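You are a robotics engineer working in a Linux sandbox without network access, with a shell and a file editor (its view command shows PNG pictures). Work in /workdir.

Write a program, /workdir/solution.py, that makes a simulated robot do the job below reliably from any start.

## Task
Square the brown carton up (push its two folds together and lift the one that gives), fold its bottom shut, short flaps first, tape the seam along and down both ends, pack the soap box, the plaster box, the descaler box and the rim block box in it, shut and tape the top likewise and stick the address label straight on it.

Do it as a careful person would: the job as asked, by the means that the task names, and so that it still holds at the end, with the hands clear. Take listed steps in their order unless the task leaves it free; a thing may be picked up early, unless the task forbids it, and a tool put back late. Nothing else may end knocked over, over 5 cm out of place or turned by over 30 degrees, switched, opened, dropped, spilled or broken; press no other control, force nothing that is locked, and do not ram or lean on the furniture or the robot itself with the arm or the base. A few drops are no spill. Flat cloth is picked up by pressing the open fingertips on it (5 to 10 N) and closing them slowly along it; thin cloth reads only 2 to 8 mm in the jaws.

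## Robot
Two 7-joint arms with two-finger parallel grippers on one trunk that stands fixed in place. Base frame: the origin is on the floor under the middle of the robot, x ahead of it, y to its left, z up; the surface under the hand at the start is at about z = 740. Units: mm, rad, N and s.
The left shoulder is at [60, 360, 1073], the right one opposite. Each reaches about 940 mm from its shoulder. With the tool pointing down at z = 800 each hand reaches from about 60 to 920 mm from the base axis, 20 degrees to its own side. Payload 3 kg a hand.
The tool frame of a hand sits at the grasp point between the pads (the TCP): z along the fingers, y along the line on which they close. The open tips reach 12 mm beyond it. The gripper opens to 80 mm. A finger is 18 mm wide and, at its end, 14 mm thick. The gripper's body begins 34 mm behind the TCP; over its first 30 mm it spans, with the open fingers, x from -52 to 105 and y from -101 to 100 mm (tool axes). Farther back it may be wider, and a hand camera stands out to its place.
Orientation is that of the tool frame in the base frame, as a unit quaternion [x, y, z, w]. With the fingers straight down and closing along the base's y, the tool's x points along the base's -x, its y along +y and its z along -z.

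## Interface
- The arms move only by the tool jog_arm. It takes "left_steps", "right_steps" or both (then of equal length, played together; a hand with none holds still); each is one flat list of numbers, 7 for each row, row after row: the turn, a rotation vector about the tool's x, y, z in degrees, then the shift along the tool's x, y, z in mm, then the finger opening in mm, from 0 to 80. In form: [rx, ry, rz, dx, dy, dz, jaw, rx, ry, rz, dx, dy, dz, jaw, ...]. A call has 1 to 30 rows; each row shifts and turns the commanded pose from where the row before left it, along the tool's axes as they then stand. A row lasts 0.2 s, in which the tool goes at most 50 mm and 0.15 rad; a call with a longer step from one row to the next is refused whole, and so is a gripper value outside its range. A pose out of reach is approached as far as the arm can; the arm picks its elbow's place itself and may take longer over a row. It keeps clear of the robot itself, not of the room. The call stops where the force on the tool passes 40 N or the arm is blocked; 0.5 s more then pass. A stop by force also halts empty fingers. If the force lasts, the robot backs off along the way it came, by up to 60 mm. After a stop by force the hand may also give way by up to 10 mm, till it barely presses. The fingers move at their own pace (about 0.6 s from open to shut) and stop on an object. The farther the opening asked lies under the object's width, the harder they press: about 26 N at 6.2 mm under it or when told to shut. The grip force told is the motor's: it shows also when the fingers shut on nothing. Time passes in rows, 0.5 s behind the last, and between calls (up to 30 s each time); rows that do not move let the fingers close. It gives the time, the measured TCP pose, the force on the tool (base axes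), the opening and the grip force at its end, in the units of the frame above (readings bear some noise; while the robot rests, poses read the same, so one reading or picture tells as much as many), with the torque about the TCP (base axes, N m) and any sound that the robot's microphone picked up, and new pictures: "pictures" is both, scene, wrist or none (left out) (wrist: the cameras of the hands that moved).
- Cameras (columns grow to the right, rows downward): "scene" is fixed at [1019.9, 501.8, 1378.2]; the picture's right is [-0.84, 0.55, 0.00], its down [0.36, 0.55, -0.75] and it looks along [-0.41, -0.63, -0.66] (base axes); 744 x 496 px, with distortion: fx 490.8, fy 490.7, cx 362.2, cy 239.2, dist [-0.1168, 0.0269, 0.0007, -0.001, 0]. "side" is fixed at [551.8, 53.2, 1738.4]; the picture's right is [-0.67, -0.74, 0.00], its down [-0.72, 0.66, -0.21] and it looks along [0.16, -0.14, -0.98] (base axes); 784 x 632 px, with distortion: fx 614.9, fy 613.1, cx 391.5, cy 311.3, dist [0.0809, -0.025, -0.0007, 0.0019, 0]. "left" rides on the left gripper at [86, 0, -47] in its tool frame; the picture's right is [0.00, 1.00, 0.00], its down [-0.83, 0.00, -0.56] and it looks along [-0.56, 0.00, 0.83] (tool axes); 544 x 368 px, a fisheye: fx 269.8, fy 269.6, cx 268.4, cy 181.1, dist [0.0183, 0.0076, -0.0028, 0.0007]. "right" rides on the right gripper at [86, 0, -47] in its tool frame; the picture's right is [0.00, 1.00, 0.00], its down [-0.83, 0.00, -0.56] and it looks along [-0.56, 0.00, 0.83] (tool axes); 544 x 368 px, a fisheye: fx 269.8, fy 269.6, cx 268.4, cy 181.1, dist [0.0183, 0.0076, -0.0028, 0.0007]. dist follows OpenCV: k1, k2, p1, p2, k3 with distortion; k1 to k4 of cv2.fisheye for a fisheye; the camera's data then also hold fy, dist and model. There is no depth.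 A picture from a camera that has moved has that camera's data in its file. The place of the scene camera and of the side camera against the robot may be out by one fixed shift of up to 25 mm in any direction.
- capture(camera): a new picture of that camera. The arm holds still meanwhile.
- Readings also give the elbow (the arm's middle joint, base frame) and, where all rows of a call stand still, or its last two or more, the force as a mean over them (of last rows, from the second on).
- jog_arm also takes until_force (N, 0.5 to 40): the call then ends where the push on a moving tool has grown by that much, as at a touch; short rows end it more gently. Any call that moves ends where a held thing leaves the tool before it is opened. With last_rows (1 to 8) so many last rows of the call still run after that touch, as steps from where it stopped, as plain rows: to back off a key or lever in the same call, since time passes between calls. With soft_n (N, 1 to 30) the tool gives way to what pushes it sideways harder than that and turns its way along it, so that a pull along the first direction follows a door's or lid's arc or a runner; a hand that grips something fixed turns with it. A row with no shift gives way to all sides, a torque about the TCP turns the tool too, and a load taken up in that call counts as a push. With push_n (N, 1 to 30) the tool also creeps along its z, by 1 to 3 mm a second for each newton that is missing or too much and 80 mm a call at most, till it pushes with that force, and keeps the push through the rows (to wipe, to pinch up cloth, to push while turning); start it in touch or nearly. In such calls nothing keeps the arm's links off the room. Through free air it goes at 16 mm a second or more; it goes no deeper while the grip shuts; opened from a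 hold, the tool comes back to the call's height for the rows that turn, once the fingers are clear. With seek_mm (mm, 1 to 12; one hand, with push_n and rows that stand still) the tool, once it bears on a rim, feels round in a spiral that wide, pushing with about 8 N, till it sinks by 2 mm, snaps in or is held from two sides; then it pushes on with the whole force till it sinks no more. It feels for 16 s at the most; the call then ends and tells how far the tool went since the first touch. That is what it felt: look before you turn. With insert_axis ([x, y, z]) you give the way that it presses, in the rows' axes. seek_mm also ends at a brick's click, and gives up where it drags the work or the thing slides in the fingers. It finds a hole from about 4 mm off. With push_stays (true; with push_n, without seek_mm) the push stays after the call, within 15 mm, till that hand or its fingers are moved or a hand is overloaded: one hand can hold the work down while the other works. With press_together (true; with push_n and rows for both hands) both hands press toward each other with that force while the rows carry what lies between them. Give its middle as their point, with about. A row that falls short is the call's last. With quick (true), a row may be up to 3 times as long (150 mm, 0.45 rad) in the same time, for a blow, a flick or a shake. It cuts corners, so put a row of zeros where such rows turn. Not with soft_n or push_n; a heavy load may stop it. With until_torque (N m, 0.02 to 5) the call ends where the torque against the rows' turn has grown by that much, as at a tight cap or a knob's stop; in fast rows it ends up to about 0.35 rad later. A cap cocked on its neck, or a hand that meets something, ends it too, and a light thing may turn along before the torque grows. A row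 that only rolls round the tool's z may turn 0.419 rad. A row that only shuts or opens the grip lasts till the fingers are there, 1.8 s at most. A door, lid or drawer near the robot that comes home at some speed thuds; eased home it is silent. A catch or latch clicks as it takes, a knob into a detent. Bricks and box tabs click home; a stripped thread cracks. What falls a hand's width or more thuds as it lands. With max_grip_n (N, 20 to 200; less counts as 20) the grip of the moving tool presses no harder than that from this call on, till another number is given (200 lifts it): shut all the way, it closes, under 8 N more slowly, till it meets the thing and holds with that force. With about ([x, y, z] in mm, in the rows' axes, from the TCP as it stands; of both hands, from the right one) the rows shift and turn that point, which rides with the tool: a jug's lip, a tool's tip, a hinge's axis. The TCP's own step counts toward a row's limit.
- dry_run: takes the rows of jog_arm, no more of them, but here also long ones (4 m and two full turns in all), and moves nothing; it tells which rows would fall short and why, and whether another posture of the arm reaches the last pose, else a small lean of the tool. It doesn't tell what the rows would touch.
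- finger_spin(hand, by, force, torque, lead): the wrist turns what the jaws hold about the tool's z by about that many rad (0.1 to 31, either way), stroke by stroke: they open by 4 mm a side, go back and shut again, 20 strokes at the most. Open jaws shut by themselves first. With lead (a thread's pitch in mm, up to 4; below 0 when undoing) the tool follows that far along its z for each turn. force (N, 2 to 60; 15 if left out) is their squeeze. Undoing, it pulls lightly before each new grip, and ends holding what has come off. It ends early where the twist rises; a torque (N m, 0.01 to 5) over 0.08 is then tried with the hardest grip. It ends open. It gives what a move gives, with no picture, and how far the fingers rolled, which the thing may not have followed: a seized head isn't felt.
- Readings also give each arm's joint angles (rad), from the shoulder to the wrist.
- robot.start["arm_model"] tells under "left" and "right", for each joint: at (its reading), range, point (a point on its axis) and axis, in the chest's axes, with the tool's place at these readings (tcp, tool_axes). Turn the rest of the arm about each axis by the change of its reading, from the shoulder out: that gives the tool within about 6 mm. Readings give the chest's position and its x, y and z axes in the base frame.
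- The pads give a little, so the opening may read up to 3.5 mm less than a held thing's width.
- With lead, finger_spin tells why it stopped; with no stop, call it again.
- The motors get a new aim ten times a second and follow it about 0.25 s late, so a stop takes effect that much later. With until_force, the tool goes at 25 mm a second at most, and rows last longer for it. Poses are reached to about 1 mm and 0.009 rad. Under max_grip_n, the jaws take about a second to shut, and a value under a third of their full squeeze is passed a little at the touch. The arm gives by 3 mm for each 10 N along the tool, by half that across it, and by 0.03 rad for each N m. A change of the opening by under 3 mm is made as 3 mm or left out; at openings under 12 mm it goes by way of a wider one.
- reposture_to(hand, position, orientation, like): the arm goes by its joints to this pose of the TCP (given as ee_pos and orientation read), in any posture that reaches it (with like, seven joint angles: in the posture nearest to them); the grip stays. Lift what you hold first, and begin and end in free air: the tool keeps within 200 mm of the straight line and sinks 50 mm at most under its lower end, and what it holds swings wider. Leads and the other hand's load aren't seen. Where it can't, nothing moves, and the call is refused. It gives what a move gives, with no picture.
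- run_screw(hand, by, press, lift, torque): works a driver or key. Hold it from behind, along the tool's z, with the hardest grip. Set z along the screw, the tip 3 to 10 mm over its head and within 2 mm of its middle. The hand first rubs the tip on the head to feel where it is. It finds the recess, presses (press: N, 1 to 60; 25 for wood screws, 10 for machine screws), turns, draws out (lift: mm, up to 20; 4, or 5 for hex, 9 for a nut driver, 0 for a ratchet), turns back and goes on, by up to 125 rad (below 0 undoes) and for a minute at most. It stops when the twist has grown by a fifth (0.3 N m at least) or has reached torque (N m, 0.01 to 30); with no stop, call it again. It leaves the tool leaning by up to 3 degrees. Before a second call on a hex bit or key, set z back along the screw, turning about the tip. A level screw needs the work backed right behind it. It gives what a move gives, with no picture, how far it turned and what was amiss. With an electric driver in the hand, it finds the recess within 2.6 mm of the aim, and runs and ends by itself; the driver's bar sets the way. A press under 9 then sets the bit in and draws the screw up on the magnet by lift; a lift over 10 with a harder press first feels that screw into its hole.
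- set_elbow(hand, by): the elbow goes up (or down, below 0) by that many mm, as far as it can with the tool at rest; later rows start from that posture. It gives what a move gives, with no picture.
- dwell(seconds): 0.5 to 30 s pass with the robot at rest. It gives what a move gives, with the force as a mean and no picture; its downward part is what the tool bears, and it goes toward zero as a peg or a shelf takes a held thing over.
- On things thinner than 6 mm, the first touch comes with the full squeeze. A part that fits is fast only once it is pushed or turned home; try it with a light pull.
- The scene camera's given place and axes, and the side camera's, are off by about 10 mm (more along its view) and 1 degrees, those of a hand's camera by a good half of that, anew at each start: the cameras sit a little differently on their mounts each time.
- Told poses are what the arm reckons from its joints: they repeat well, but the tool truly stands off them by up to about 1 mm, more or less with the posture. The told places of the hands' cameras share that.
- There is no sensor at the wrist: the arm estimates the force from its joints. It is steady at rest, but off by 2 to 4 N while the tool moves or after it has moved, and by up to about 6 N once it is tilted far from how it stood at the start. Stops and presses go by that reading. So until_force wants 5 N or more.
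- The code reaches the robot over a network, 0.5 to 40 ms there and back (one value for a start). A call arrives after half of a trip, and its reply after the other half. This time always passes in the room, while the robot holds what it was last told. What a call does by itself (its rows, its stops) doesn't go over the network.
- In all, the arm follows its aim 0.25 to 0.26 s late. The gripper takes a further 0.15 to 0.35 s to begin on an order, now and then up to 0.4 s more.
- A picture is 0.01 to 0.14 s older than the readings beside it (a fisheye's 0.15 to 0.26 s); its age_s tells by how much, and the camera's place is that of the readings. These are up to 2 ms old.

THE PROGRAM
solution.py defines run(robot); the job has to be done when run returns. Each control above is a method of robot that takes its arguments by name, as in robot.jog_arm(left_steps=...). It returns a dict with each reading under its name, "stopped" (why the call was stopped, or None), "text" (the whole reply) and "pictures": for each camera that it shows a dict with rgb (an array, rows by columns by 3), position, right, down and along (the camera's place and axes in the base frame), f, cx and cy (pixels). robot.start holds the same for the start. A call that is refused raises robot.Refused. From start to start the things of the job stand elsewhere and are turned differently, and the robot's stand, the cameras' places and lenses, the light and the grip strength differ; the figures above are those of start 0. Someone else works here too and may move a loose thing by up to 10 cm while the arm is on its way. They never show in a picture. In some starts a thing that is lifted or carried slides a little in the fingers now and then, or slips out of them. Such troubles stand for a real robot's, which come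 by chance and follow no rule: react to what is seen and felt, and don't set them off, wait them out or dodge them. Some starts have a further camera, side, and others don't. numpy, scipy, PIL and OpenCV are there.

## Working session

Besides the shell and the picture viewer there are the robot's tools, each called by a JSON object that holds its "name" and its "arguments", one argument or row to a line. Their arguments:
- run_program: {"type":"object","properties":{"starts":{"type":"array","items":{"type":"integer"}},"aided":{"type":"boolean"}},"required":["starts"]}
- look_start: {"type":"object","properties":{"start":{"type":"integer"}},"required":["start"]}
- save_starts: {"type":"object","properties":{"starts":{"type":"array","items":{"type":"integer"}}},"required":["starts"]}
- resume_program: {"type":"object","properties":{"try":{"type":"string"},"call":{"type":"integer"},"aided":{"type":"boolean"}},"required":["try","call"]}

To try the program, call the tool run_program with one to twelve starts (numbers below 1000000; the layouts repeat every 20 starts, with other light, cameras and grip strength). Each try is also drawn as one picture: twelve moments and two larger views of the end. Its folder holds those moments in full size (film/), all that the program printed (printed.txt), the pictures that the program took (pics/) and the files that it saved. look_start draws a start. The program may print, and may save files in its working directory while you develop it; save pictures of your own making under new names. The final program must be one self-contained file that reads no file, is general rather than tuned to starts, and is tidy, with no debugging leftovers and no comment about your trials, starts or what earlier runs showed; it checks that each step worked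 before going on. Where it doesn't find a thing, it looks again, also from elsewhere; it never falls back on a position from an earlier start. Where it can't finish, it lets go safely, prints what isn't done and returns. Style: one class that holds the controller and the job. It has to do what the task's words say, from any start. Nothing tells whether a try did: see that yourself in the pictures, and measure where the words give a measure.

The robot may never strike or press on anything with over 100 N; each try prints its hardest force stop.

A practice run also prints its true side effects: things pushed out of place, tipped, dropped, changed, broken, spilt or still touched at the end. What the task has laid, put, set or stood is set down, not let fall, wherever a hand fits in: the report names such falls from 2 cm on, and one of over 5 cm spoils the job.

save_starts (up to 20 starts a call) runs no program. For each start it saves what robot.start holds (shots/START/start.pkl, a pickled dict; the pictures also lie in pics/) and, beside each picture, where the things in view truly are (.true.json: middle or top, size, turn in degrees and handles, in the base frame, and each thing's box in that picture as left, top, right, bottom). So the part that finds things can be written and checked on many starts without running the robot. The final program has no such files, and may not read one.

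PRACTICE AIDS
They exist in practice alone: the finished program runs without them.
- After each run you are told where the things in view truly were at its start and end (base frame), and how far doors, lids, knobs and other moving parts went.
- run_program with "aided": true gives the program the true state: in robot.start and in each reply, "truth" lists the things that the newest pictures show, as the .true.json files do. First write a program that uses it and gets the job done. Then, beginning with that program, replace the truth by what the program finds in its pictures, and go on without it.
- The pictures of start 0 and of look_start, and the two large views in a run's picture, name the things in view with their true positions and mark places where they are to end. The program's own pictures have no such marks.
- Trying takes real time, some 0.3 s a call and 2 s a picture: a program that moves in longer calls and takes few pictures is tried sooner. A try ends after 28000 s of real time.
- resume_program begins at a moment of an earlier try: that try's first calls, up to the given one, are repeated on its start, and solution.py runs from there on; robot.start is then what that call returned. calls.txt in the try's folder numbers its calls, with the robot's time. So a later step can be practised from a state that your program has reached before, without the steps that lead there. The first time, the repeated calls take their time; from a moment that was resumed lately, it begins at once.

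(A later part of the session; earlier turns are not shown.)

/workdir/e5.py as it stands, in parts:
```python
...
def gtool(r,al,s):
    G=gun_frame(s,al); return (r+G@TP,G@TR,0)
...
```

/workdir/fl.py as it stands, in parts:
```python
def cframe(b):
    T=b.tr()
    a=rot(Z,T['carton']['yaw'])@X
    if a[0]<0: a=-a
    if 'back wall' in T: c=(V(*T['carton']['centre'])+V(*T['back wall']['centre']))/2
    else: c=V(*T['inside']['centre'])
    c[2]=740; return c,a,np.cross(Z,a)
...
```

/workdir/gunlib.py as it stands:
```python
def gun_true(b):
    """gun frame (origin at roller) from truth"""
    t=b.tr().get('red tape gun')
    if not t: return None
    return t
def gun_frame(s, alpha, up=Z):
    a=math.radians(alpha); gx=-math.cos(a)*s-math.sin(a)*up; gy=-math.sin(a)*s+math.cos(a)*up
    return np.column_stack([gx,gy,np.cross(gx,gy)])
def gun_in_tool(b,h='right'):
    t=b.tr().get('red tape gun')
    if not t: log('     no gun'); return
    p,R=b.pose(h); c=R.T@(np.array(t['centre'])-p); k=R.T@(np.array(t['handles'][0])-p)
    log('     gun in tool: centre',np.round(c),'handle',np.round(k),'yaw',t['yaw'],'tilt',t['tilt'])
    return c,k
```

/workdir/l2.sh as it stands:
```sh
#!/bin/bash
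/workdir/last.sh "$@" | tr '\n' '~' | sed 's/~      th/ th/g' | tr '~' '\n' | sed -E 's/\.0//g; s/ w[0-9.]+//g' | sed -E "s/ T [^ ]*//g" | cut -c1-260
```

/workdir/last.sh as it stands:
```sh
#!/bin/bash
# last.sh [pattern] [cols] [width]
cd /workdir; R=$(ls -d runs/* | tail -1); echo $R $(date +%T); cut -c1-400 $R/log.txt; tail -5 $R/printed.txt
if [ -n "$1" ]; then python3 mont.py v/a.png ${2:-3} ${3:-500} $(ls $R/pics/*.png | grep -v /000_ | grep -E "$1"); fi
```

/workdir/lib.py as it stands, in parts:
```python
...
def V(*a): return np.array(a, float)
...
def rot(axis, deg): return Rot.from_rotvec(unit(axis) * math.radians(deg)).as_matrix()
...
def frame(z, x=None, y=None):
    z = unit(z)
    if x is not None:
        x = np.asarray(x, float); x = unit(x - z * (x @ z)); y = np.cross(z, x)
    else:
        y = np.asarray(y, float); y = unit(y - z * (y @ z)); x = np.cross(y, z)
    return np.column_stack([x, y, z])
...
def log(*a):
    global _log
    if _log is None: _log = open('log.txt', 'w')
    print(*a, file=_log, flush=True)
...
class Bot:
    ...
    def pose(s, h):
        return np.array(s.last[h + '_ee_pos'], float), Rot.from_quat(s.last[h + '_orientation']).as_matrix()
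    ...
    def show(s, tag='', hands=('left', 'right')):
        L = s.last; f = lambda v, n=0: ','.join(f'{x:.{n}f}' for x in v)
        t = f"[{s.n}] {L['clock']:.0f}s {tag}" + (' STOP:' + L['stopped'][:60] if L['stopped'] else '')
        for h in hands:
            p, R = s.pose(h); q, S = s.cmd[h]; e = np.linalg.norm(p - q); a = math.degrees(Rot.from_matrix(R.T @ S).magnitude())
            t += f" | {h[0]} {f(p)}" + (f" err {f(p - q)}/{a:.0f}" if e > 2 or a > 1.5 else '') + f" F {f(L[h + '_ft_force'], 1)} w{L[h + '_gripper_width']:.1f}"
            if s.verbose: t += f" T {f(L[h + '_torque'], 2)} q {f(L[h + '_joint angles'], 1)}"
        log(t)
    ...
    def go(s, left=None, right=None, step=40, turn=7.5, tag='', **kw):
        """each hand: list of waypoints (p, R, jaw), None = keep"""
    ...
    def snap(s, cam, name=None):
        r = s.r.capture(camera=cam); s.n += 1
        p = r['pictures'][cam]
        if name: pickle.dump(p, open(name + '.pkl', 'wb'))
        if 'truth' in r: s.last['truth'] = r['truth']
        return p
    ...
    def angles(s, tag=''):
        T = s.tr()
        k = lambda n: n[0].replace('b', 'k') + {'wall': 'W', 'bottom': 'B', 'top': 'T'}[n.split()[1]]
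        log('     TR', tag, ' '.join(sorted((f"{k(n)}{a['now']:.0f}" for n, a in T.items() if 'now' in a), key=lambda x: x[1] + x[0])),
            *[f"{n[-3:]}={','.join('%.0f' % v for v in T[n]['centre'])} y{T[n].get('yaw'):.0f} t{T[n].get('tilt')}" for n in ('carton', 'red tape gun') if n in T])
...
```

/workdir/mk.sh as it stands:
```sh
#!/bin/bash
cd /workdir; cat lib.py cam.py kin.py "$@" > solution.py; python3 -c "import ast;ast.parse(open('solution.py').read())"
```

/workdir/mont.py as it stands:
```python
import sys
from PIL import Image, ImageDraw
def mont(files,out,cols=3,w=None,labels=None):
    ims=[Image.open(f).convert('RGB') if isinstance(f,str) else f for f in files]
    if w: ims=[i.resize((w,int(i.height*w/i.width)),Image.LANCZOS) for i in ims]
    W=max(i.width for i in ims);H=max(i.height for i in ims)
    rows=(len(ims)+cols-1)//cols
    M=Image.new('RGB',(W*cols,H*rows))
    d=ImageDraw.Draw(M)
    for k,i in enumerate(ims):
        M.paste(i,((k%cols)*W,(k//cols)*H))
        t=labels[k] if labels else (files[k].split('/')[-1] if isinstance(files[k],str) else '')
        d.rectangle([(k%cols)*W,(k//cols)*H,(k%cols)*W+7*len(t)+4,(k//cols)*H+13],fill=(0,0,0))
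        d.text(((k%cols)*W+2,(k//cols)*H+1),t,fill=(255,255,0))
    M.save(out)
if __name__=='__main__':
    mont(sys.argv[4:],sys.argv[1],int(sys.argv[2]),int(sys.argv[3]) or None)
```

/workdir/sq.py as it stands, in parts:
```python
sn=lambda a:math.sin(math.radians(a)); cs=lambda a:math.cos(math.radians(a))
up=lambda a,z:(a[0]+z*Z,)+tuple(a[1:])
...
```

View /workdir/v/a.png

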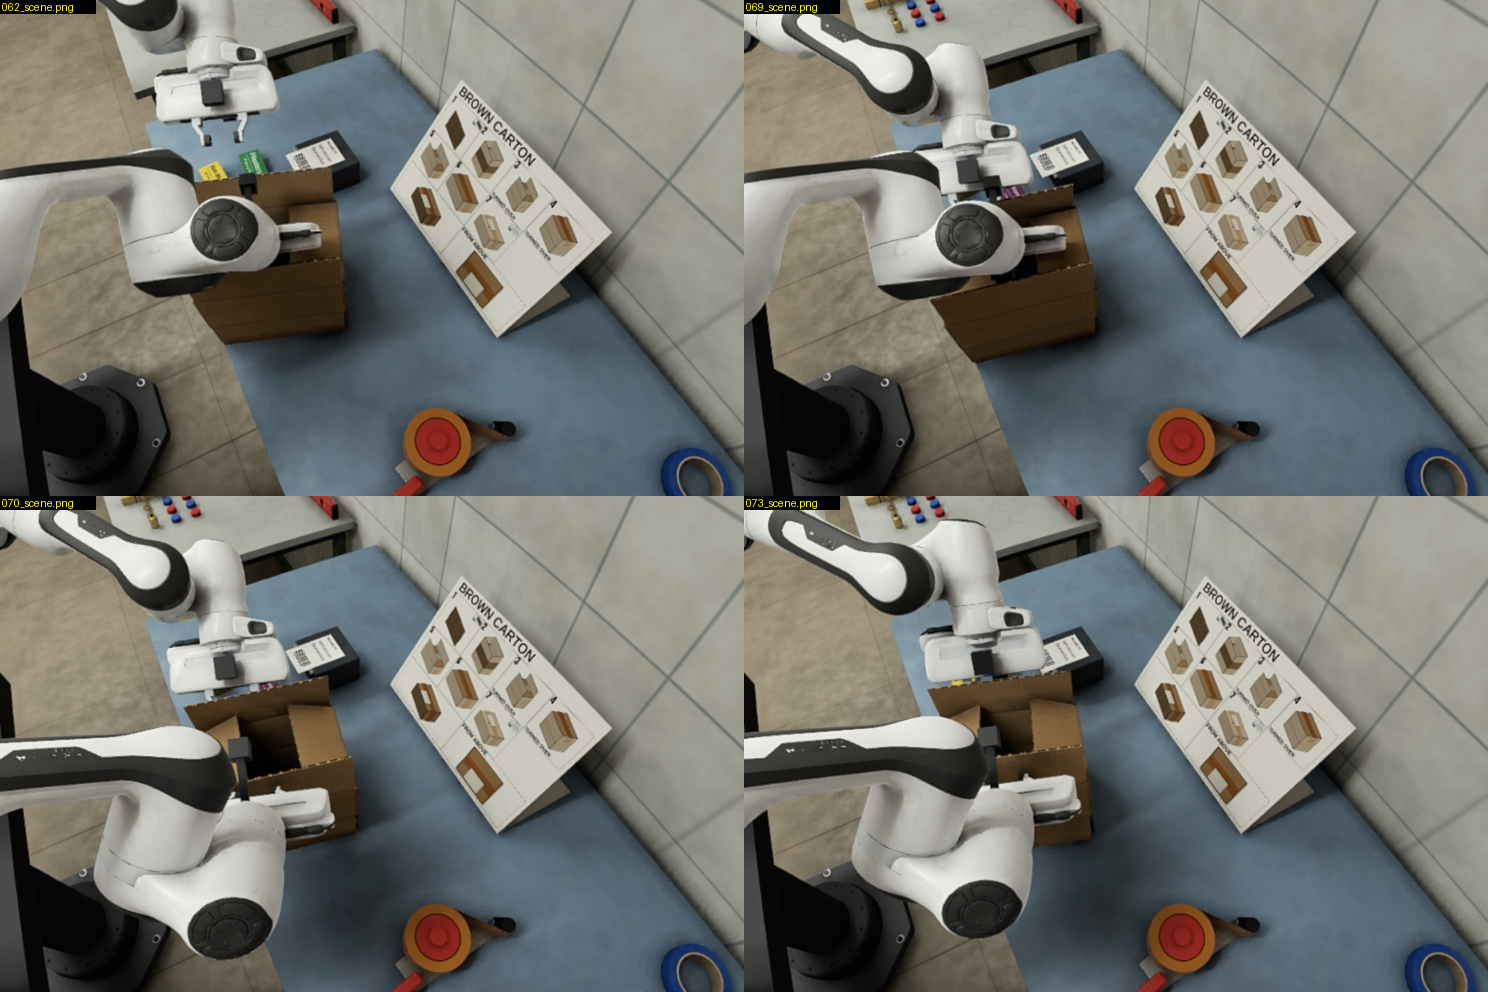

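```bash
cd /workdir; cat > e13.py <<'EOF'
def main(robot):
    b = Bot(robot); b.snap('side'); b.jaw['right']=80
    c,a,n=cframe(b); log(c,a); rim=186; b.angles()
    def H(sg,x,z,t,off=0,ov=0,j=80):
        R=rot(a,-sg*t)@frame(-Z,x=n); return (c+off*a+n*sg*(85-x)+Z*(rim+z)-R@V(-9*sg,0,12-ov),R,j)
    pol=lambda ph,r,d=0:(r*sn(ph)-3.5*cs(ph),r*cs(ph)+3.5*sn(ph)-d)
    b.go(left=[H(1,-60,125,70,-125),H(1,-4,100,90,-125,10)],tag='near')
    b.go(left=H(1,*pol(0,85,-3),90,-125,10),step=5,tag='near'); b.angles()
    b.go(left=H(1,*pol(0,85,4),90,-125,10),step=2,tag='press'); b.angles()
    for ph,d in ((10,5),(20,5),(30,4),(40,4),(50,3)):
        b.go(left=H(1,*pol(ph,85,d),90-max(0,ph-25),-125,10-max(0,ph-30)/3),step=4,tag=f'B{ph}'); b.show('',('right',)); b.angles()
    b.snap('scene'); b.snap('left')
EOF
./mk.sh sq.py fl.py e13.py
```

```text
(no output)
```

{"name": "resume_program", "arguments": {
  "try": "030_start8",
  "call": 46,
  "aided": true
}}

```text
start 8: the program ran to its end; ended at 101 s after 11 calls; force stops 0; side effects: supplies left bottom is still touched; supplies right bottom is still touched; supplies front bottom is still touched; supplies back bottom is still touched; picture: runs/031_start8/film.png
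truly, at the start (base frame, mm): brown carton middle [760.0, -165.0, 742.0], turned -90.0 degrees; soap box middle [770.0, 40.0, 755.0], turned -87.0 degrees; brown carton inside top [715.0, -165.0, 828.0], turned -90.0 degrees; plaster box middle [770.0, 165.0, 753.0], turned -94.0 degrees; descaler box middle [675.0, 40.0, 757.0], turned -92.0 degrees; rim block box middle [675.0, 165.0, 756.0], turned -85.0 degrees; address label middle [895.0, 70.0, 815.0], turned -90.0 degrees; brown carton back bottom flap middle [666.0, -335.0, 752.0], turned to 0.0 degrees (shut 90.0, open 0.0); brown carton right bottom flap middle [670.0, -370.0, 745.0], turned to -0.0 degrees (shut 90.0, open 0.0); brown carton back wall middle [760.0, -335.0, 752.0], turned to 178.0 degrees (shut 90.0, open 0.0); brown carton front bottom flap middle [666.0, -165.0, 742.0], turned to 0.0 degrees (shut 90.0, open 0.0); brown carton right wall middle [760.0, -370.0, 745.0], turned to 2.0 degrees (shut 90.0, open 0.0); brown carton left bottom flap middle [670.0, -130.0, 749.0], turned to 0.0 degrees (shut 90.0, open 0.0); brown carton left wall middle [760.0, -130.0, 749.0], turned to 2.0 degrees (shut 90.0, open 0.0); label feeder middle [921.0, 70.0, 777.0], turned -90.0 degrees; brown carton back top flap middle [854.0, -335.0, 752.0], turned to 0.0 degrees (shut 90.0, open 0.0)
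truly, at the end (base frame, mm): brown carton middle [731.0, -111.0, 876.0], turned 161.0 degrees; soap box middle [770.0, 40.0, 755.0], turned -87.0 degrees; plaster box middle [770.0, 165.0, 753.0], turned -94.0 degrees; descaler box middle [675.0, 40.0, 757.0], turned -92.0 degrees; rim block box middle [675.0, 165.0, 756.0], turned -85.0 degrees; address label middle [895.0, 70.0, 815.0], turned -90.0 degrees; brown carton front bottom flap middle [720.0, -145.0, 952.0], turned to 55.2 degrees (shut 90.0, open 0.0); brown carton right bottom flap middle [625.0, -169.0, 921.0], turned to 92.3 degrees (shut 90.0, open 0.0); brown carton left bottom flap middle [775.0, -216.0, 922.0], turned to 91.4 degrees (shut 90.0, open 0.0); brown carton back bottom flap middle [670.0, -271.0, 970.0], turned to 3.1 degrees (shut 90.0, open 0.0); brown carton right wall middle [585.0, -153.0, 876.0], turned to 87.7 degrees (shut 90.0, open 0.0); brown carton back wall middle [669.0, -273.0, 876.0], turned to 92.3 degrees (shut 90.0, open 0.0); brown carton left wall middle [816.0, -232.0, 876.0], turned to 87.7 degrees (shut 90.0, open 0.0); brown carton front top flap middle [731.0, -111.0, 783.0], turned to 0.5 degrees (shut 90.0, open 0.0); brown carton back top flap middle [671.0, -270.0, 783.0], turned to 5.3 degrees (shut 90.0, open 0.0); brown carton right top flap middle [586.0, -153.0, 786.0], turned to 1.3 degrees (shut 90.0, open 0.0)
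truly, parts that move: brown carton back bottom flap turns from 90 (shut) to 0 (open) degrees: 0 at the start, -1.7 to 3.1 on the way, 3.1 at the end; brown carton right bottom flap turns from 90 (shut) to 0 (open) degrees: -0 at the start, -0 to 129.9 on the way, 92.3 at the end; brown carton back wall turns from 90 (shut) to 0 (open) degrees: 178 at the start, 90.9 to 178 on the way, 92.3 at the end; brown carton front bottom flap turns from 90 (shut) to 0 (open) degrees: 0 at the start, -0.9 to 55.2 on the way, 55.2 at the end; brown carton right wall turns from 90 (shut) to 0 (open) degrees: 2 at the start, 2 to 89.1 on the way, 87.7 at the end; brown carton left bottom flap turns from 90 (shut) to 0 (open) degrees: 0 at the start, 0 to 116.1 on the way, 91.4 at the end; brown carton left wall turns from 90 (shut) to 0 (open) degrees: 2 at the start, 2 to 89.1 on the way, 87.7 at the end; brown carton back top flap turns from 90 (shut) to 0 (open) degrees: 0 at the start, -0.7 to 5.7 on the way, 5.3 at the end
```

```bash
cd /workdir; ./l2.sh 'scene|left' 2 600
```

```text
runs/031_start8 23:43:11
[ 703.  -184.5  740. ] [ 0.94551858 -0.32556815 -0.        ]
     TR  fB-1 kB-2 lB91 rB92 fT0 kT1 lT0 kW92 lW88 rW88 ton=735,-104,876 y161 t90
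[2] 92s near | l 615,-58,1017 F 3.5,5.8,-6.2
[3] 93s near | l 614,-58,1006 F 2.1,4.4,-2
     TR  fB8 kB-1 lB91 rB92 fT0 kT1 lT0 kW92 lW88 rW88 ton=734,-104,876 y161 t90
[4] 94s press | l 614,-58,999 F 1.6,5.6,-1.3
     TR  fB8 kB-1 lB91 rB92 fT0 kT2 lT0 kW92 lW88 rW88 ton=734,-105,876 y161 t90
[5] 96s B10 | l 610,-70,997 err 1,2,1/0 F 2,10.4,-1.3
[5] 96s  | r 691,-184,938 err -1,-2,-0/0 F -2.9,-3.6,9.3
     TR  fB18 kB-1 lB91 rB92 fT-0 kT3 lT0 kW92 lW88 rW88 ton=734,-107,876 y161 t90
[6] 97s B20 | l 606,-84,993 err 1,2,0/0 F 3.1,11.7,-3.5
[6] 97s  | r 691,-185,938 err -0,-3,-0/0 F -2.3,-4.3,9.3
     TR  fB28 kB1 lB91 rB92 fT-0 kT4 lT0 kW92 lW88 rW88 ton=732,-110,876 y161 t90
[7] 98s B30 | l 602,-96,989 err 1,2,1/1 F 4,10.7,-1.9
[7] 98s  | r 691,-185,937 err 0,-3,-1/0 F -0.9,-4.3,9
     TR  fB37 kB3 lB91 rB92 fT-0 kT6 lT0 kW92 lW88 rW88 ton=731,-112,876 y161 t90
[8] 100s B40 | l 598,-105,984 F 3.6,8.3,0.7
[8] 100s  | r 691,-184,938 err 0,-2,-1/0 F 0.1,-2.7,9
     TR  fB47 kB3 lB91 rB92 fT0 kT6 lT0 kW92 lW88 rW88 ton=731,-112,876 y161 t90
[9] 101s B50 | l 596,-112,978 err -0,0,2/0 F 1,6.2,2.5
[9] 101s  | r 692,-183,937 F 1,-1.2,8.7
     TR  fB55 kB3 lB91 rB92 fT0 kT5 lT0 kW92 lW88 rW88 ton=731,-111,876 y161 t90
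```

```bash
cd /workdir
cat > e13.py <<'EOF'
def main(robot):
    b = Bot(robot); b.snap('side'); b.jaw['right']=80
    c,a,n=cframe(b); log(c,a); rim=186; b.angles()
    def H(sg,x,z,t,off=0,ov=0,j=80,e=9):
        R=rot(a,-sg*t)@frame(-Z,x=n); return (c+off*a+n*sg*(85-x)+Z*(rim+z)-R@V(e*sg,0,12-ov),R,j)
    pol=lambda ph,r,d=0:(r*sn(ph)-3.5*cs(ph),r*cs(ph)+3.5*sn(ph)-d)
    b.go(left=[H(1,-60,125,70,-125),H(1,-4,100,90,-125,10)],tag='near')
    b.go(left=H(1,*pol(0,85,-3),90,-125,10),step=5,tag='near'); b.angles()
    b.go(left=H(1,*pol(0,85,4),90,-125,10),step=2,tag='press'); b.angles()
    for ph,d in ((10,4),(20,4),(30,4),(40,3),(50,3)):
        b.go(left=H(1,*pol(ph,85,d),90-max(0,ph-20)*.9,-125,10-max(0,ph-30)/3),step=4,tag=f'B{ph}'); b.show('',('right',)); b.angles()
    b.snap('scene'); b.snap('left')
    RA=rot(a,30)@frame(-Z,x=n)
    A=lambda y,z:(c+n*y+Z*(rim+z)-RA@V(-9,0,12),RA,80)
    p=b.pose('right')[0]; zz=rot(a,30)@Z
    b.go(right=[(p+zz*30,RA,80),(p+zz*120,RA,80),H(-1,-50,130,50,0,0,40,-9),H(-1,-25,72,55,0,0,40,-9)],step=15,tag='A out',pictures='scene'); b.angles()
    b.go(left=H(1,*pol(58,60),45,-80,0,80,-9),step=5); b.angles()
    for ph,pl,r in ((10,58,70),(30,60,64),(60,70,55),(80,80,50),(95,95,50)):
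        b.go(left=H(1,*pol(pl,55),40,-60,0,80,-9),right=H(-1,*pol(ph,r),50,0,0,40,-9),step=6,tag=f'ph{ph}'); b.angles()
    b.snap('scene')
EOF
./mk.sh sq.py fl.py e13.py
```

```text
(no output)
```

{"name": "resume_program", "arguments": {
  "try": "030_start8",
  "call": 46,
  "aided": true
}}

```text
start 8: the program ran to its end; ended at 116 s after 19 calls; force stops 0; side effects: supplies is still touched; supplies right is still touched; supplies right bottom is still touched; supplies front bottom is still touched; picture: runs/032_start8/film.png
truly, at the start (base frame, mm): brown carton middle [760.0, -165.0, 742.0], turned -90.0 degrees; soap box middle [770.0, 40.0, 755.0], turned -87.0 degrees; brown carton inside top [715.0, -165.0, 828.0], turned -90.0 degrees; plaster box middle [770.0, 165.0, 753.0], turned -94.0 degrees; descaler box middle [675.0, 40.0, 757.0], turned -92.0 degrees; rim block box middle [675.0, 165.0, 756.0], turned -85.0 degrees; address label middle [895.0, 70.0, 815.0], turned -90.0 degrees; brown carton back bottom flap middle [666.0, -335.0, 752.0], turned to 0.0 degrees (shut 90.0, open 0.0); brown carton right bottom flap middle [670.0, -370.0, 745.0], turned to -0.0 degrees (shut 90.0, open 0.0); brown carton back wall middle [760.0, -335.0, 752.0], turned to 178.0 degrees (shut 90.0, open 0.0); brown carton front bottom flap middle [666.0, -165.0, 742.0], turned to 0.0 degrees (shut 90.0, open 0.0); brown carton right wall middle [760.0, -370.0, 745.0], turned to 2.0 degrees (shut 90.0, open 0.0); brown carton left bottom flap middle [670.0, -130.0, 749.0], turned to 0.0 degrees (shut 90.0, open 0.0); brown carton left wall middle [760.0, -130.0, 749.0], turned to 2.0 degrees (shut 90.0, open 0.0); label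 feeder middle [921.0, 70.0, 777.0], turned -90.0 degrees; brown carton back top flap middle [854.0, -335.0, 752.0], turned to 0.0 degrees (shut 90.0, open 0.0)
truly, at the end (base frame, mm): brown carton middle [816.0, -76.0, 876.0], turned 157.0 degrees; soap box middle [770.0, 40.0, 755.0], turned -87.0 degrees; brown carton inside top [783.0, -156.0, 921.0], turned 157.0 degrees; descaler box middle [675.0, 40.0, 757.0], turned -92.0 degrees; rim block box middle [675.0, 165.0, 756.0], turned -85.0 degrees; address label middle [895.0, 70.0, 815.0], turned -90.0 degrees; brown carton right bottom flap middle [706.0, -126.0, 916.0], turned to 100.0 degrees (shut 90.0, open 0.0); brown carton right wall middle [667.0, -108.0, 876.0], turned to 87.7 degrees (shut 90.0, open 0.0); brown carton back wall middle [744.0, -234.0, 876.0], turned to 92.3 degrees (shut 90.0, open 0.0); brown carton back bottom flap middle [744.0, -234.0, 970.0], turned to 0.1 degrees (shut 90.0, open 0.0); brown carton front bottom flap middle [800.0, -116.0, 931.0], turned to 85.3 degrees (shut 90.0, open 0.0); brown carton back top flap middle [743.0, -234.0, 783.0], turned to -0.4 degrees (shut 90.0, open 0.0); brown carton left bottom flap middle [853.0, -184.0, 924.0], turned to 89.6 degrees (shut 90.0, open 0.0); brown carton left wall middle [892.0, -202.0, 876.0], turned to 87.7 degrees (shut 90.0, open 0.0); brown carton front top flap middle [816.0, -78.0, 783.0], turned to 2.5 degrees (shut 90.0, open 0.0); brown carton left top flap middle [892.0, -202.0, 787.0], turned to 0.0 degrees (shut 90.0, open 0.0)
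truly, parts that move: brown carton back bottom flap turns from 90 (shut) to 0 (open) degrees: 0 at the start, -1.7 to 0.9 on the way, 0.1 at the end; brown carton right bottom flap turns from 90 (shut) to 0 (open) degrees: -0 at the start, -0 to 100 on the way, 100 at the end; brown carton back wall turns from 90 (shut) to 0 (open) degrees: 178 at the start, 92.2 to 178 on the way, 92.3 at the end; brown carton front bottom flap turns from 90 (shut) to 0 (open) degrees: 0 at the start, -0.9 to 85.3 on the way, 85.3 at the end; brown carton right wall turns from 90 (shut) to 0 (open) degrees: 2 at the start, 2 to 87.8 on the way, 87.7 at the end; brown carton left bottom flap turns from 90 (shut) to 0 (open) degrees: 0 at the start, 0 to 91.3 on the way, 89.6 at the end; brown carton left wall turns from 90 (shut) to 0 (open) degrees: 2 at the start, 2 to 87.8 on the way, 87.7 at the end; brown carton back top flap turns from 90 (shut) to 0 (open) degrees: 0 at the start, -0.4 to 1.3 on the way, -0.4 at the end
```

```bash
cd /workdir; ./l2.sh 'scene|left' 2 600
```

```text
runs/032_start8 23:44:47
[ 703.  -184.5  740. ] [ 0.94551858 -0.32556815 -0.        ]
     TR  fB-1 kB-2 lB91 rB92 fT0 kT1 kW92 lW88 rW88 ton=735,-104,876 y161 t90
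[2] 92s near | l 614,-58,1035 F 3,4.2,-5.2
[3] 93s near | l 614,-59,1023 F 1.7,2.7,-4
     TR  fB-1 kB-1 lB91 rB92 fT1 kT1 kW92 lW88 rW88 ton=734,-104,876 y161 t90
[4] 94s press | l 614,-59,1022 err -1,-1,6/1 F 1.4,3,9.4
     TR  fB-0 kB-1 lB91 rB92 fT1 kT1 kW92 lW88 rW88 ton=734,-104,876 y161 t90
[5] 96s B10 | l 609,-73,1021 err -1,-1,5/1 F 1.3,5.6,10.3
[5] 96s  | r 691,-182,938 F 0.7,-1.3,8.6
     TR  fB9 kB-1 lB91 rB92 fT0 kT1 kW92 lW88 rW88 ton=734,-104,876 y161 t90
[6] 97s B20 | l 604,-86,1018 err -1,-1,6/1 F 0.9,7.2,8
[6] 97s  | r 691,-182,938 F 0.1,-1.6,8.2
     TR  fB19 kB-1 lB91 rB92 fT0 kT1 kW92 lW88 rW88 ton=734,-104,876 y161 t90
[7] 99s B30 | l 598,-102,1011 err -1,-2,5/1 F 2.4,5.2,6.4
[7] 99s  | r 691,-182,938 F 0.1,-1,8.3
     TR  fB30 kB-1 lB91 rB92 fT1 kT1 kW92 lW88 rW88 ton=734,-104,876 y161 t90
[8] 100s B40 | l 595,-112,1005 err -1,-2,4/1 F 0.7,4.3,5.5
[8] 100s  | r 691,-182,938 F 0.5,-0.1,8.8
     TR  fB37 kB-1 lB91 rB92 fT1 kT1 kW92 lW88 rW88 ton=734,-104,876 y161 t90
[9] 101s B50 | l 592,-121,997 err -1,-2,4/1 F 0.5,2.8,5.5
[9] 101s  | r 691,-181,938 F 2.2,1.5,8.9
     TR  fB45 kB-2 lB91 rB92 fT1 kT0 kW92 lW88 rW88 ton=735,-103,876 y161 t90
[12] 106s A out | r 662,-303,990 err -0,-0,-7/1 F 0.4,0.1,1
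     TR  fB47 kB1 lB89 rB85 fT3 kT-0 kW92 lW88 rW88 ton=736,-101,876 y161 t90
[13] 109s  | l 642,-112,966 err -2,-1,3/1 F -2.1,2.6,2.8
     TR  fB68 kB0 lB89 rB88 fT4 kT-0 kW92 lW88 rW88 ton=793,-76,876 y158 t90
[14] 111s ph10 | l 663,-114,964 err -1,-1,3/0 F -0.9,3.1,1.4 | r 674,-271,991 err 0,-1,-6/1 F 0.5,-0.2,0.8
     TR  fB67 kB0 lB89 rB88 fT2 kT0 kW92 lW88 rW88 ton=815,-77,876 y157 t90
[15] 112s ph30 | l 663,-116,963 err -1,-1,3/0 F -0.7,4.6,2.2 | r 680,-252,978 err 0,0,-6/1 F -0.7,-0.7,1.4
     TR  fB68 kB0 lB89 rB88 fT1 kT0 kW92 lW88 rW88 ton=815,-78,876 y157 t90
[16] 114s ph60 | l 661,-120,954 err -1,-1,3/1 F 0.5,4,3.6 | r 685,-235,952 err -0,0,-6/1 F -0.3,0.9,1.3
     TR  fB74 kB0 lB89 rB88 fT0 kT1 kW92 lW88 rW88 ton=815,-79,876 y157 t90
[17] 115s ph80 | l 660,-123,945 err -1,-1,2/0 F -1.1,2.4,3.8 | r 686,-233,933 err 0,0,-6/1 F 0.2,-0.2,0.7
     TR  fB78 kB0 lB90 rB89 fT2 kT0 kW92 lW88 rW88 ton=816,-78,876 y157 t90
[18] 116s ph95 | l 660,-124,933 err -1,-1,5/1 F -0.8,2.7,8.9 | r 687,-231,920 err -0,1,-6/1 F 1,-0.3,0.8
     TR  fB85 kB0 lB90 rB100 fT2 kT-0 kW92 lW88 rW88 ton=816,-76,876 y157 t90
```

```bash
cd /workdir
ls runs/007*/pics runs/00[2-6]*/pics | head -80; cat e4.py | head -30
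```

```text
runs/002_start8/pics:
000_left.json
000_left.png
000_right.json
000_right.png
000_scene.json
000_scene.png
000_side.json
000_side.png
003_right.json
003_right.png
005_right.json
005_right.png
008_right.json
008_right.png
010_right.json
010_right.png
013_right.json
013_right.png
014_scene.json
014_scene.png
015_side.json
015_side.png
018_left.json
018_left.png
021_left.json
021_left.png
023_left.json
023_left.png

runs/003_start8/pics:
000_left.json
000_left.png
000_right.json
000_right.png
000_scene.json
000_scene.png
000_side.json
000_side.png
011_right.json
011_right.png
013_right.json
013_right.png
014_right.json
014_right.png
017_side.json
017_side.png
020_left.json
020_left.png
024_left.json
024_left.png
026_left.json
026_left.png
029_left.json
029_left.png

runs/004_start8/pics:
000_left.json
000_left.png
000_right.json
000_right.png
000_scene.json
000_scene.png
000_side.json
000_side.png
001_side.json
001_side.png
002_scene.json
002_scene.png
008_scene.json
008_scene.png
010_left.json
010_left.png
010_right.json
010_right.png
010_scene.json
010_scene.png
013_scene.json
013_scene.png
015_scene.json
def run(robot):
    b = Bot(robot); b.verbose=True
    G0=rot(Z,9); H=V(695,-619,769)
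    R=frame(-Z,x=-G0[:,0]); g=H+G0@V(48,0,-3)
    b.go(right=[(g+120*Z,R,50),(g+50*Z,R,44)]); b.snap('right'); gun_in_tool(b)
    b.go(right=(g,R,44),step=15)
    b.go(right=[(None,None,0)]*5,tag='grip'); gun_in_tool(b)
    b.go(right=(g+120*Z,R,0),step=10,tag='lift',pictures='scene'); gun_in_tool(b)
    b.go(right=(V(620,-420,950),R,0),tag='in'); gun_in_tool(b)
    Tp=V(-182,33.5,-3); TR=frame(-Z,x=-X)
    def tool(r,al,s=Y):
        G=gun_frame(s,al); return (r+G@Tp,G@TR,0)
    b.go(right=tool(V(720,-400,830),90),tag='hang',turn=5); gun_in_tool(b)
    p,R=look_pose(V(690,-120,900),V(720,-400,830),Z)
    b.go(left=[(V(600,100,1000),frame(-Z,x=-Y)),(p,R)],pictures='both'); gun_in_tool(b)
    for al in (60,30,0,90):
        b.go(right=tool(V(720,-400,850),al),tag=f'al{al}',turn=5); gun_in_tool(b)
```

```bash
cd /workdir; ls runs/007*/pics/*.png runs/006*/pics/*.png | grep -v 000_; python3 mont.py v/a.png 3 544 $(ls runs/002*/pics/*.png | grep -v 000_ | grep -E 'right|left') $(ls runs/007*/pics/*left.png | tail -1)
```

```text
runs/006_start8/pics/002_right.png
runs/006_start8/pics/006_scene.png
runs/006_start8/pics/011_left.png
runs/006_start8/pics/011_scene.png
runs/007_start8/pics/011_left.png
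runs/007_start8/pics/011_scene.png
runs/007_start8/pics/015_left.png
runs/007_start8/pics/020_left.png
runs/007_start8/pics/023_left.png
```

View /workdir/v/a.png

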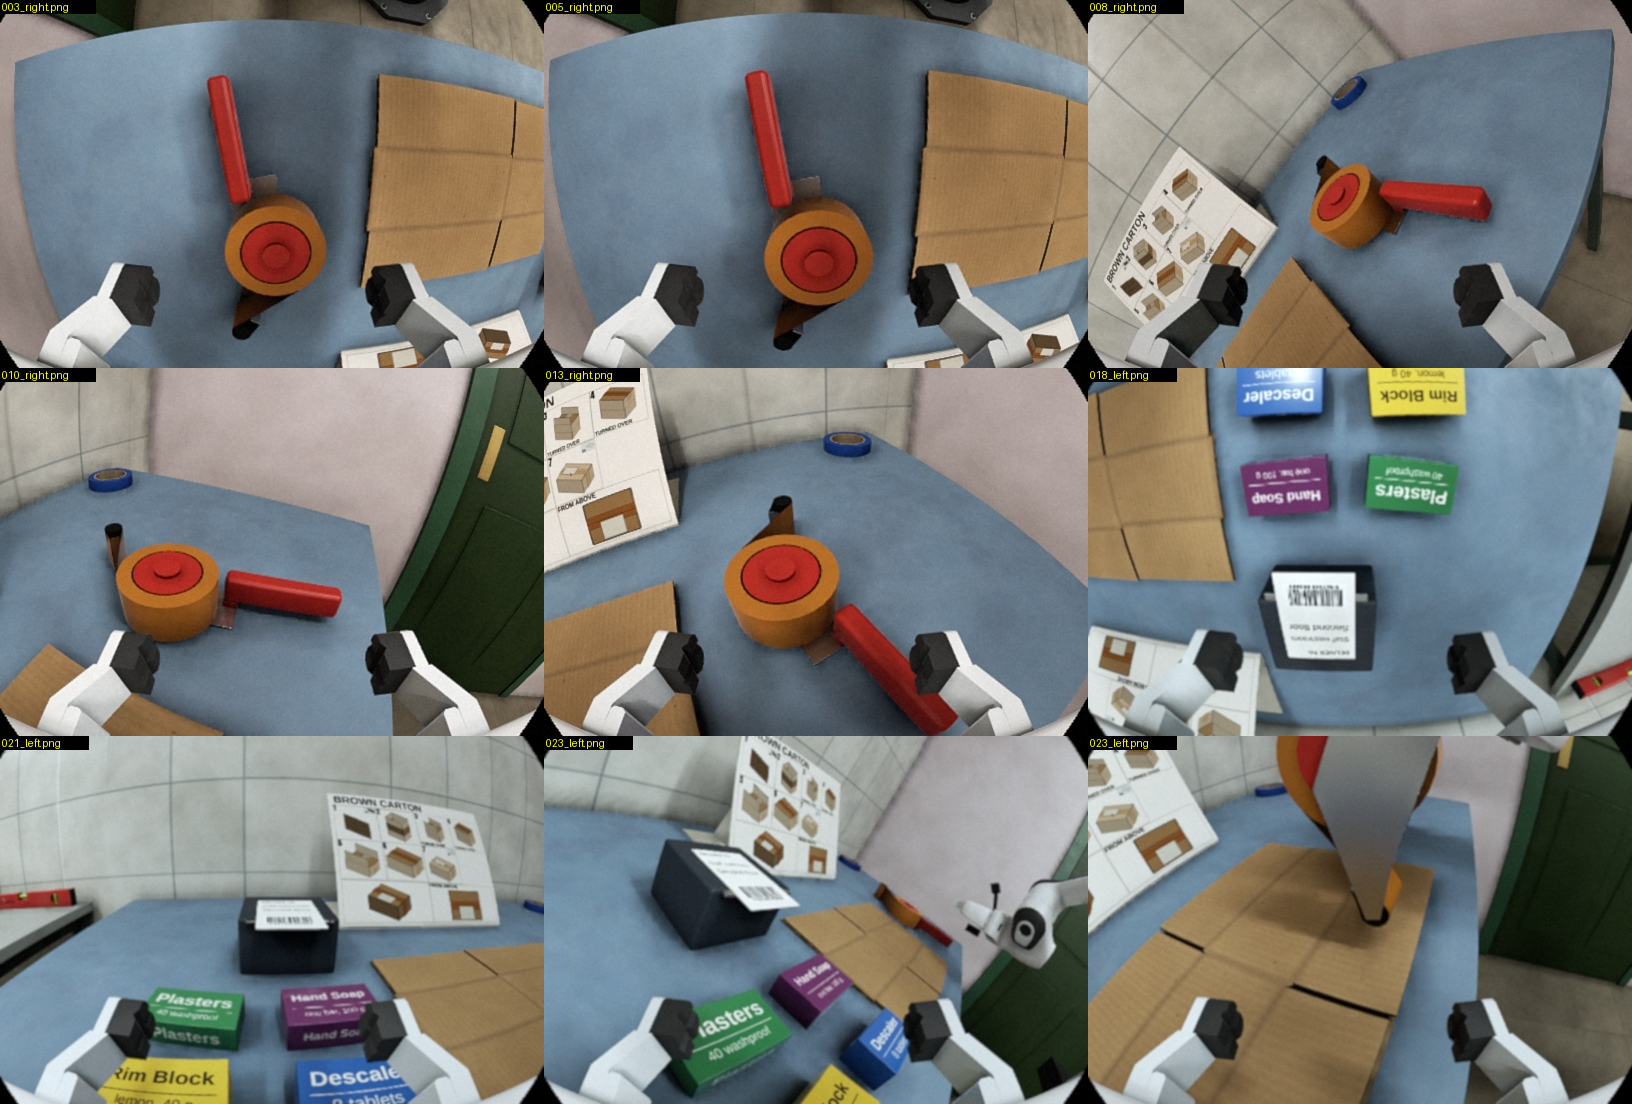

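```bash
cd /workdir; cat > e14.py <<'EOF'
def main(robot):
    b = Bot(robot); b.jaw['right']=40; b.jaw['left']=80
    c=V(703,-184.5,740); a=V(0.94551858,-0.32556815,0); n=np.cross(Z,a); rim=186
    def H(sg,x,z,t,off=0,ov=0,j=80,e=9):
        R=rot(a,-sg*t)@frame(-Z,x=n); return (c+off*a+n*sg*(85-x)+Z*(rim+z)-R@V(e*sg,0,12-ov),R,j)
    pol=lambda ph,r,d=0:(r*sn(ph)-3.5*cs(ph),r*cs(ph)+3.5*sn(ph)-d)
    F=lambda sg,ph,d,off:H(sg,*pol(ph,85,d),90-max(0,ph-20)*.9,off,10-max(0,ph-30)/3)
    b.cmd['left']=F(1,50,3,-125)[:2]; b.cmd['right']=H(-1,-25,72,55,0,0,40,-9)[:2]
    for W in ((60,70),(80,90),(100,)):
        b.go(left=[F(1,p,3,-125) for p in W],step=6,tag=f'B{W}'); b.angles()
    b.go(left=[F(1,p,0,-125) for p in (80,60,40)]+[up(F(1,30,0,-125),60)],right=[H(-1,-40,110,70),F(-1,0,-15,0)],step=12,tag='B out'); b.angles()
    b.go(right=[F(-1,0,-2,0)],step=5); b.go(right=[F(-1,0,4,0)],step=2); b.angles()
    for W in ((10,20,30),(40,50,60),(70,80,90),(100,)):
        b.go(right=[F(-1,p,4 if p<35 else 3,0) for p in W],step=5,tag=f'R{W}'); b.angles()
    b.go(right=[F(-1,p,0,0) for p in (80,60,40)]+[up(F(-1,30,0,0),80)],step=12,tag='R out',pictures='scene'); b.angles()
    b.snap('side'); c,a,n=cframe(b); log(c,a)
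    RH=rot(n,-30)@frame(-Z,x=-a); hold=lambda x,z,j=60:(c+a*x+Z*(rim+3.5+z)-RH@V(9,0,12),RH,j)
    G0=rot(Z,9); g=V(695,-619,769)+G0@V(48,0,-3); R=frame(-Z,x=-G0[:,0])
    b.verbose=True
    b.go(right=[(V(680,-450,1080),frame(-Z,x=-X-Y*.3),50),(g+120*Z,R,50)],tag='to gun')
    b.go(left=[hold(-70,130,76),hold(-70,65,76)],tag='over'); b.angles()
    b.go(left=[hold(-70,30,60),hold(-70,0,50),hold(-70,-5,50)],step=6,tag='hold',pictures='scene'); b.angles()
    b.go(right=[(g+50*Z,R,44)]); b.go(right=(g,R,44),step=15)
    b.go(right=[(None,None,0)]*5,tag='grip')
    b.go(right=(g+150*Z,R,0),step=10,tag='lift',pictures='scene'); gun_in_tool(b)
    T=lambda x,z,al,y=0: gtool(c+a*x+n*y+Z*(rim+3.5+z),al,-a)
    b.go(right=[(V(700,-520,1050),R,0),T(100,90,80,-130),T(140,60,90)],step=25,turn=5,tag='hang',pictures='scene'); gun_in_tool(b)
    b.snap('left'); b.snap('side'); b.angles()
EOF
sed -n '/^GR=/,/^    G=gun_frame/p' e5.py >> gunlib.py; tail -5 gunlib.py; ./mk.sh sq.py fl.py gunlib.py e14.py; tail -20 runs/032*/calls.txt | head -14
```

```text
    return c,k
GR=rot(Y,5); TP=V(-182,33.5,-3)
TR=GR.T@frame(-Z,x=-X)
def gtool(r,al,s):
    G=gun_frame(s,al); return (r+G@TP,G@TR,0)
46 90.1 s jog_arm
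47 90.2 s capture
48 91.9 s jog_arm
49 93.1 s jog_arm
50 94.4 s jog_arm
51 95.7 s jog_arm
52 97.1 s jog_arm
53 98.6 s jog_arm
54 100.0 s jog_arm
55 101.3 s jog_arm
56 101.3 s capture
57 101.4 s capture
58 105.9 s jog_arm
59 108.9 s jog_arm
```

{"name": "resume_program", "arguments": {
  "try": "032_start8",
  "call": 58,
  "aided": true
}}

```text
start 8: the program ran to its end; ended at 135 s after 14 calls; force stops 0; side effects: none; picture: runs/033_start8/film.png
truly, at the start (base frame, mm): brown carton middle [760.0, -165.0, 742.0], turned -90.0 degrees; soap box middle [770.0, 40.0, 755.0], turned -87.0 degrees; brown carton inside top [715.0, -165.0, 828.0], turned -90.0 degrees; plaster box middle [770.0, 165.0, 753.0], turned -94.0 degrees; descaler box middle [675.0, 40.0, 757.0], turned -92.0 degrees; rim block box middle [675.0, 165.0, 756.0], turned -85.0 degrees; address label middle [895.0, 70.0, 815.0], turned -90.0 degrees; brown carton back bottom flap middle [666.0, -335.0, 752.0], turned to 0.0 degrees (shut 90.0, open 0.0); brown carton right bottom flap middle [670.0, -370.0, 745.0], turned to -0.0 degrees (shut 90.0, open 0.0); brown carton back wall middle [760.0, -335.0, 752.0], turned to 178.0 degrees (shut 90.0, open 0.0); brown carton front bottom flap middle [666.0, -165.0, 742.0], turned to 0.0 degrees (shut 90.0, open 0.0); brown carton right wall middle [760.0, -370.0, 745.0], turned to 2.0 degrees (shut 90.0, open 0.0); brown carton left bottom flap middle [670.0, -130.0, 749.0], turned to 0.0 degrees (shut 90.0, open 0.0); brown carton left wall middle [760.0, -130.0, 749.0], turned to 2.0 degrees (shut 90.0, open 0.0); label feeder middle [921.0, 70.0, 777.0], turned -90.0 degrees; brown carton back top flap middle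 [854.0, -335.0, 752.0], turned to 0.0 degrees (shut 90.0, open 0.0)
truly, at the end (base frame, mm): brown carton middle [719.0, -128.0, 876.0], turned 161.0 degrees; soap box middle [770.0, 40.0, 755.0], turned -87.0 degrees; brown carton inside top [690.0, -210.0, 921.0], turned 161.0 degrees; plaster box middle [770.0, 165.0, 753.0], turned -94.0 degrees; descaler box middle [675.0, 40.0, 757.0], turned -92.0 degrees; rim block box middle [675.0, 165.0, 756.0], turned -85.0 degrees; address label middle [895.0, 70.0, 815.0], turned -90.0 degrees; red tape gun middle [784.0, -586.0, 769.0], turned 10.0 degrees; brown carton front bottom flap middle [712.0, -148.0, 965.0], turned to 29.7 degrees (shut 90.0, open 0.0); brown carton right bottom flap middle [614.0, -184.0, 925.0], turned to 87.6 degrees (shut 90.0, open 0.0); brown carton right wall middle [574.0, -170.0, 876.0], turned to 88.9 degrees (shut 90.0, open 0.0); brown carton back bottom flap middle [668.0, -265.0, 961.0], turned to 39.1 degrees (shut 90.0, open 0.0); brown carton left bottom flap middle [763.0, -234.0, 926.0], turned to 86.9 degrees (shut 90.0, open 0.0); brown carton back wall middle [659.0, -291.0, 876.0], turned to 91.1 degrees (shut 90.0, open 0.0); brown carton right top flap middle [574.0, -170.0, 787.0], turned to 1.3 degrees (shut 90.0, open 0.0); brown carton front top flap middle [718.0, -128.0, 783.0], turned to 0.9 degrees (shut 90.0, open 0.0)
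truly, parts that move: brown carton back bottom flap turns from 90 (shut) to 0 (open) degrees: 0 at the start, -1.7 to 65.8 on the way, 39.1 at the end; brown carton right bottom flap turns from 90 (shut) to 0 (open) degrees: -0 at the start, -0 to 92.6 on the way, 87.6 at the end; brown carton back wall turns from 90 (shut) to 0 (open) degrees: 178 at the start, 90.4 to 178 on the way, 91.1 at the end; brown carton front bottom flap turns from 90 (shut) to 0 (open) degrees: 0 at the start, -0.9 to 80.3 on the way, 29.7 at the end; brown carton right wall turns from 90 (shut) to 0 (open) degrees: 2 at the start, 2 to 89.6 on the way, 88.9 at the end; brown carton left bottom flap turns from 90 (shut) to 0 (open) degrees: 0 at the start, 0 to 92.7 on the way, 86.9 at the end; brown carton left wall turns from 90 (shut) to 0 (open) degrees: 2 at the start, 2 to 89.5 on the way, 88.9 at the end; brown carton back top flap turns from 90 (shut) to 0 (open) degrees: 0 at the start, -0.1 to 6.1 on the way, 1.6 at the end
```

```bash
cd /workdir; ./l2.sh 'scene|left|side' 3 540
```

```text
runs/033_start8 23:47:17
[1] 108s B(60, 70) | l 588,-135,976 err -0,-2,4/1 F 0,4,4.5
     TR  fB58 kB0 lB89 rB87 kT-0 rT1 kW92 lW88 rW88 ton=736,-99,876 y160 t90
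[2] 109s B(80, 90) | l 585,-143,953 err -0,-1,3/1 F -1.6,3.4,3.6
     TR  fB73 kB0 lB89 rB88 kT0 rT1 kW92 lW88 rW88 ton=737,-99,876 y160 t90
[3] 110s B(100,) | l 585,-145,941 err -0,-2,3/1 F -2.1,3.9,4
     TR  fB80 kB0 lB90 rB89 kT1 rT1 kW92 lW88 rW88 ton=737,-99,876 y160 t90
[4] 114s B out | l 600,-101,1071 F 1.2,3,-4.3 | r 673,-271,1029 err -0,-1,-6/1 F 0.4,-0.5,-0.2
     TR  fB38 kB0 lB89 rB84 kT1 rT1 kW92 lW88 rW88 ton=736,-98,876 y160 t90
[5] 116s  | r 673,-271,1021 F -0.5,-0.5,14.2
[6] 117s  | r 674,-270,1021 err 0,1,5/2 F -0.9,-0.1,28.5
     TR  fB38 kB1 lB89 rB84 kT0 lT0 kW92 lW88 rW88 ton=737,-96,876 y160 t90
[7] 119s R(10, 20, 30) | r 689,-228,1006 F 2.9,0.5,11.3
     TR  fB29 kB37 lB86 rB87 kT6 lT0 kW90 lW90 rW90 ton=729,-103,876 y160 t90
[8] 122s R(40, 50, 60) | r 697,-201,980 err -0,0,-3/1 F 0.7,0.6,6.5
     TR  fB30 kB63 lB88 rB89 fT0 kT6 kW91 lW89 rW89 ton=729,-105,876 y160 t90
[9] 124s R(70, 80, 90) | r 702,-186,947 err -0,0,-3/1 F -0.7,-0.7,4
     TR  fB30 kB60 lB87 rB89 fT0 kT2 kW91 lW89 rW89 ton=721,-117,876 y162 t90
[10] 125s R(100,) | r 703,-185,936 err -0,-0,-3/1 F -1.3,0.1,6.8
     TR  fB30 kB66 lB93 rB93 fT1 kT1 kW91 lW89 rW89 ton=722,-116,876 y162 t90
[11] 129s R out | r 687,-230,1085 err -1,-2,-6/1 F -0.4,1.5,-0.5
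     TR  fB30 kB39 lB87 rB88 kT2 rT1 kW91 lW89 rW89 ton=719,-128,876 y161 t90
[ 689.  -209.5  740. ] [ 0.94551858 -0.32556815 -0.        ]
[13] 135s to gun | r 744,-610,876 err 1,1,-10/1 F -0.4,0,1.2 q -0.5,0.8,0.3,1.4,-0.2,1,-0.4
     resync right
ABORT
```

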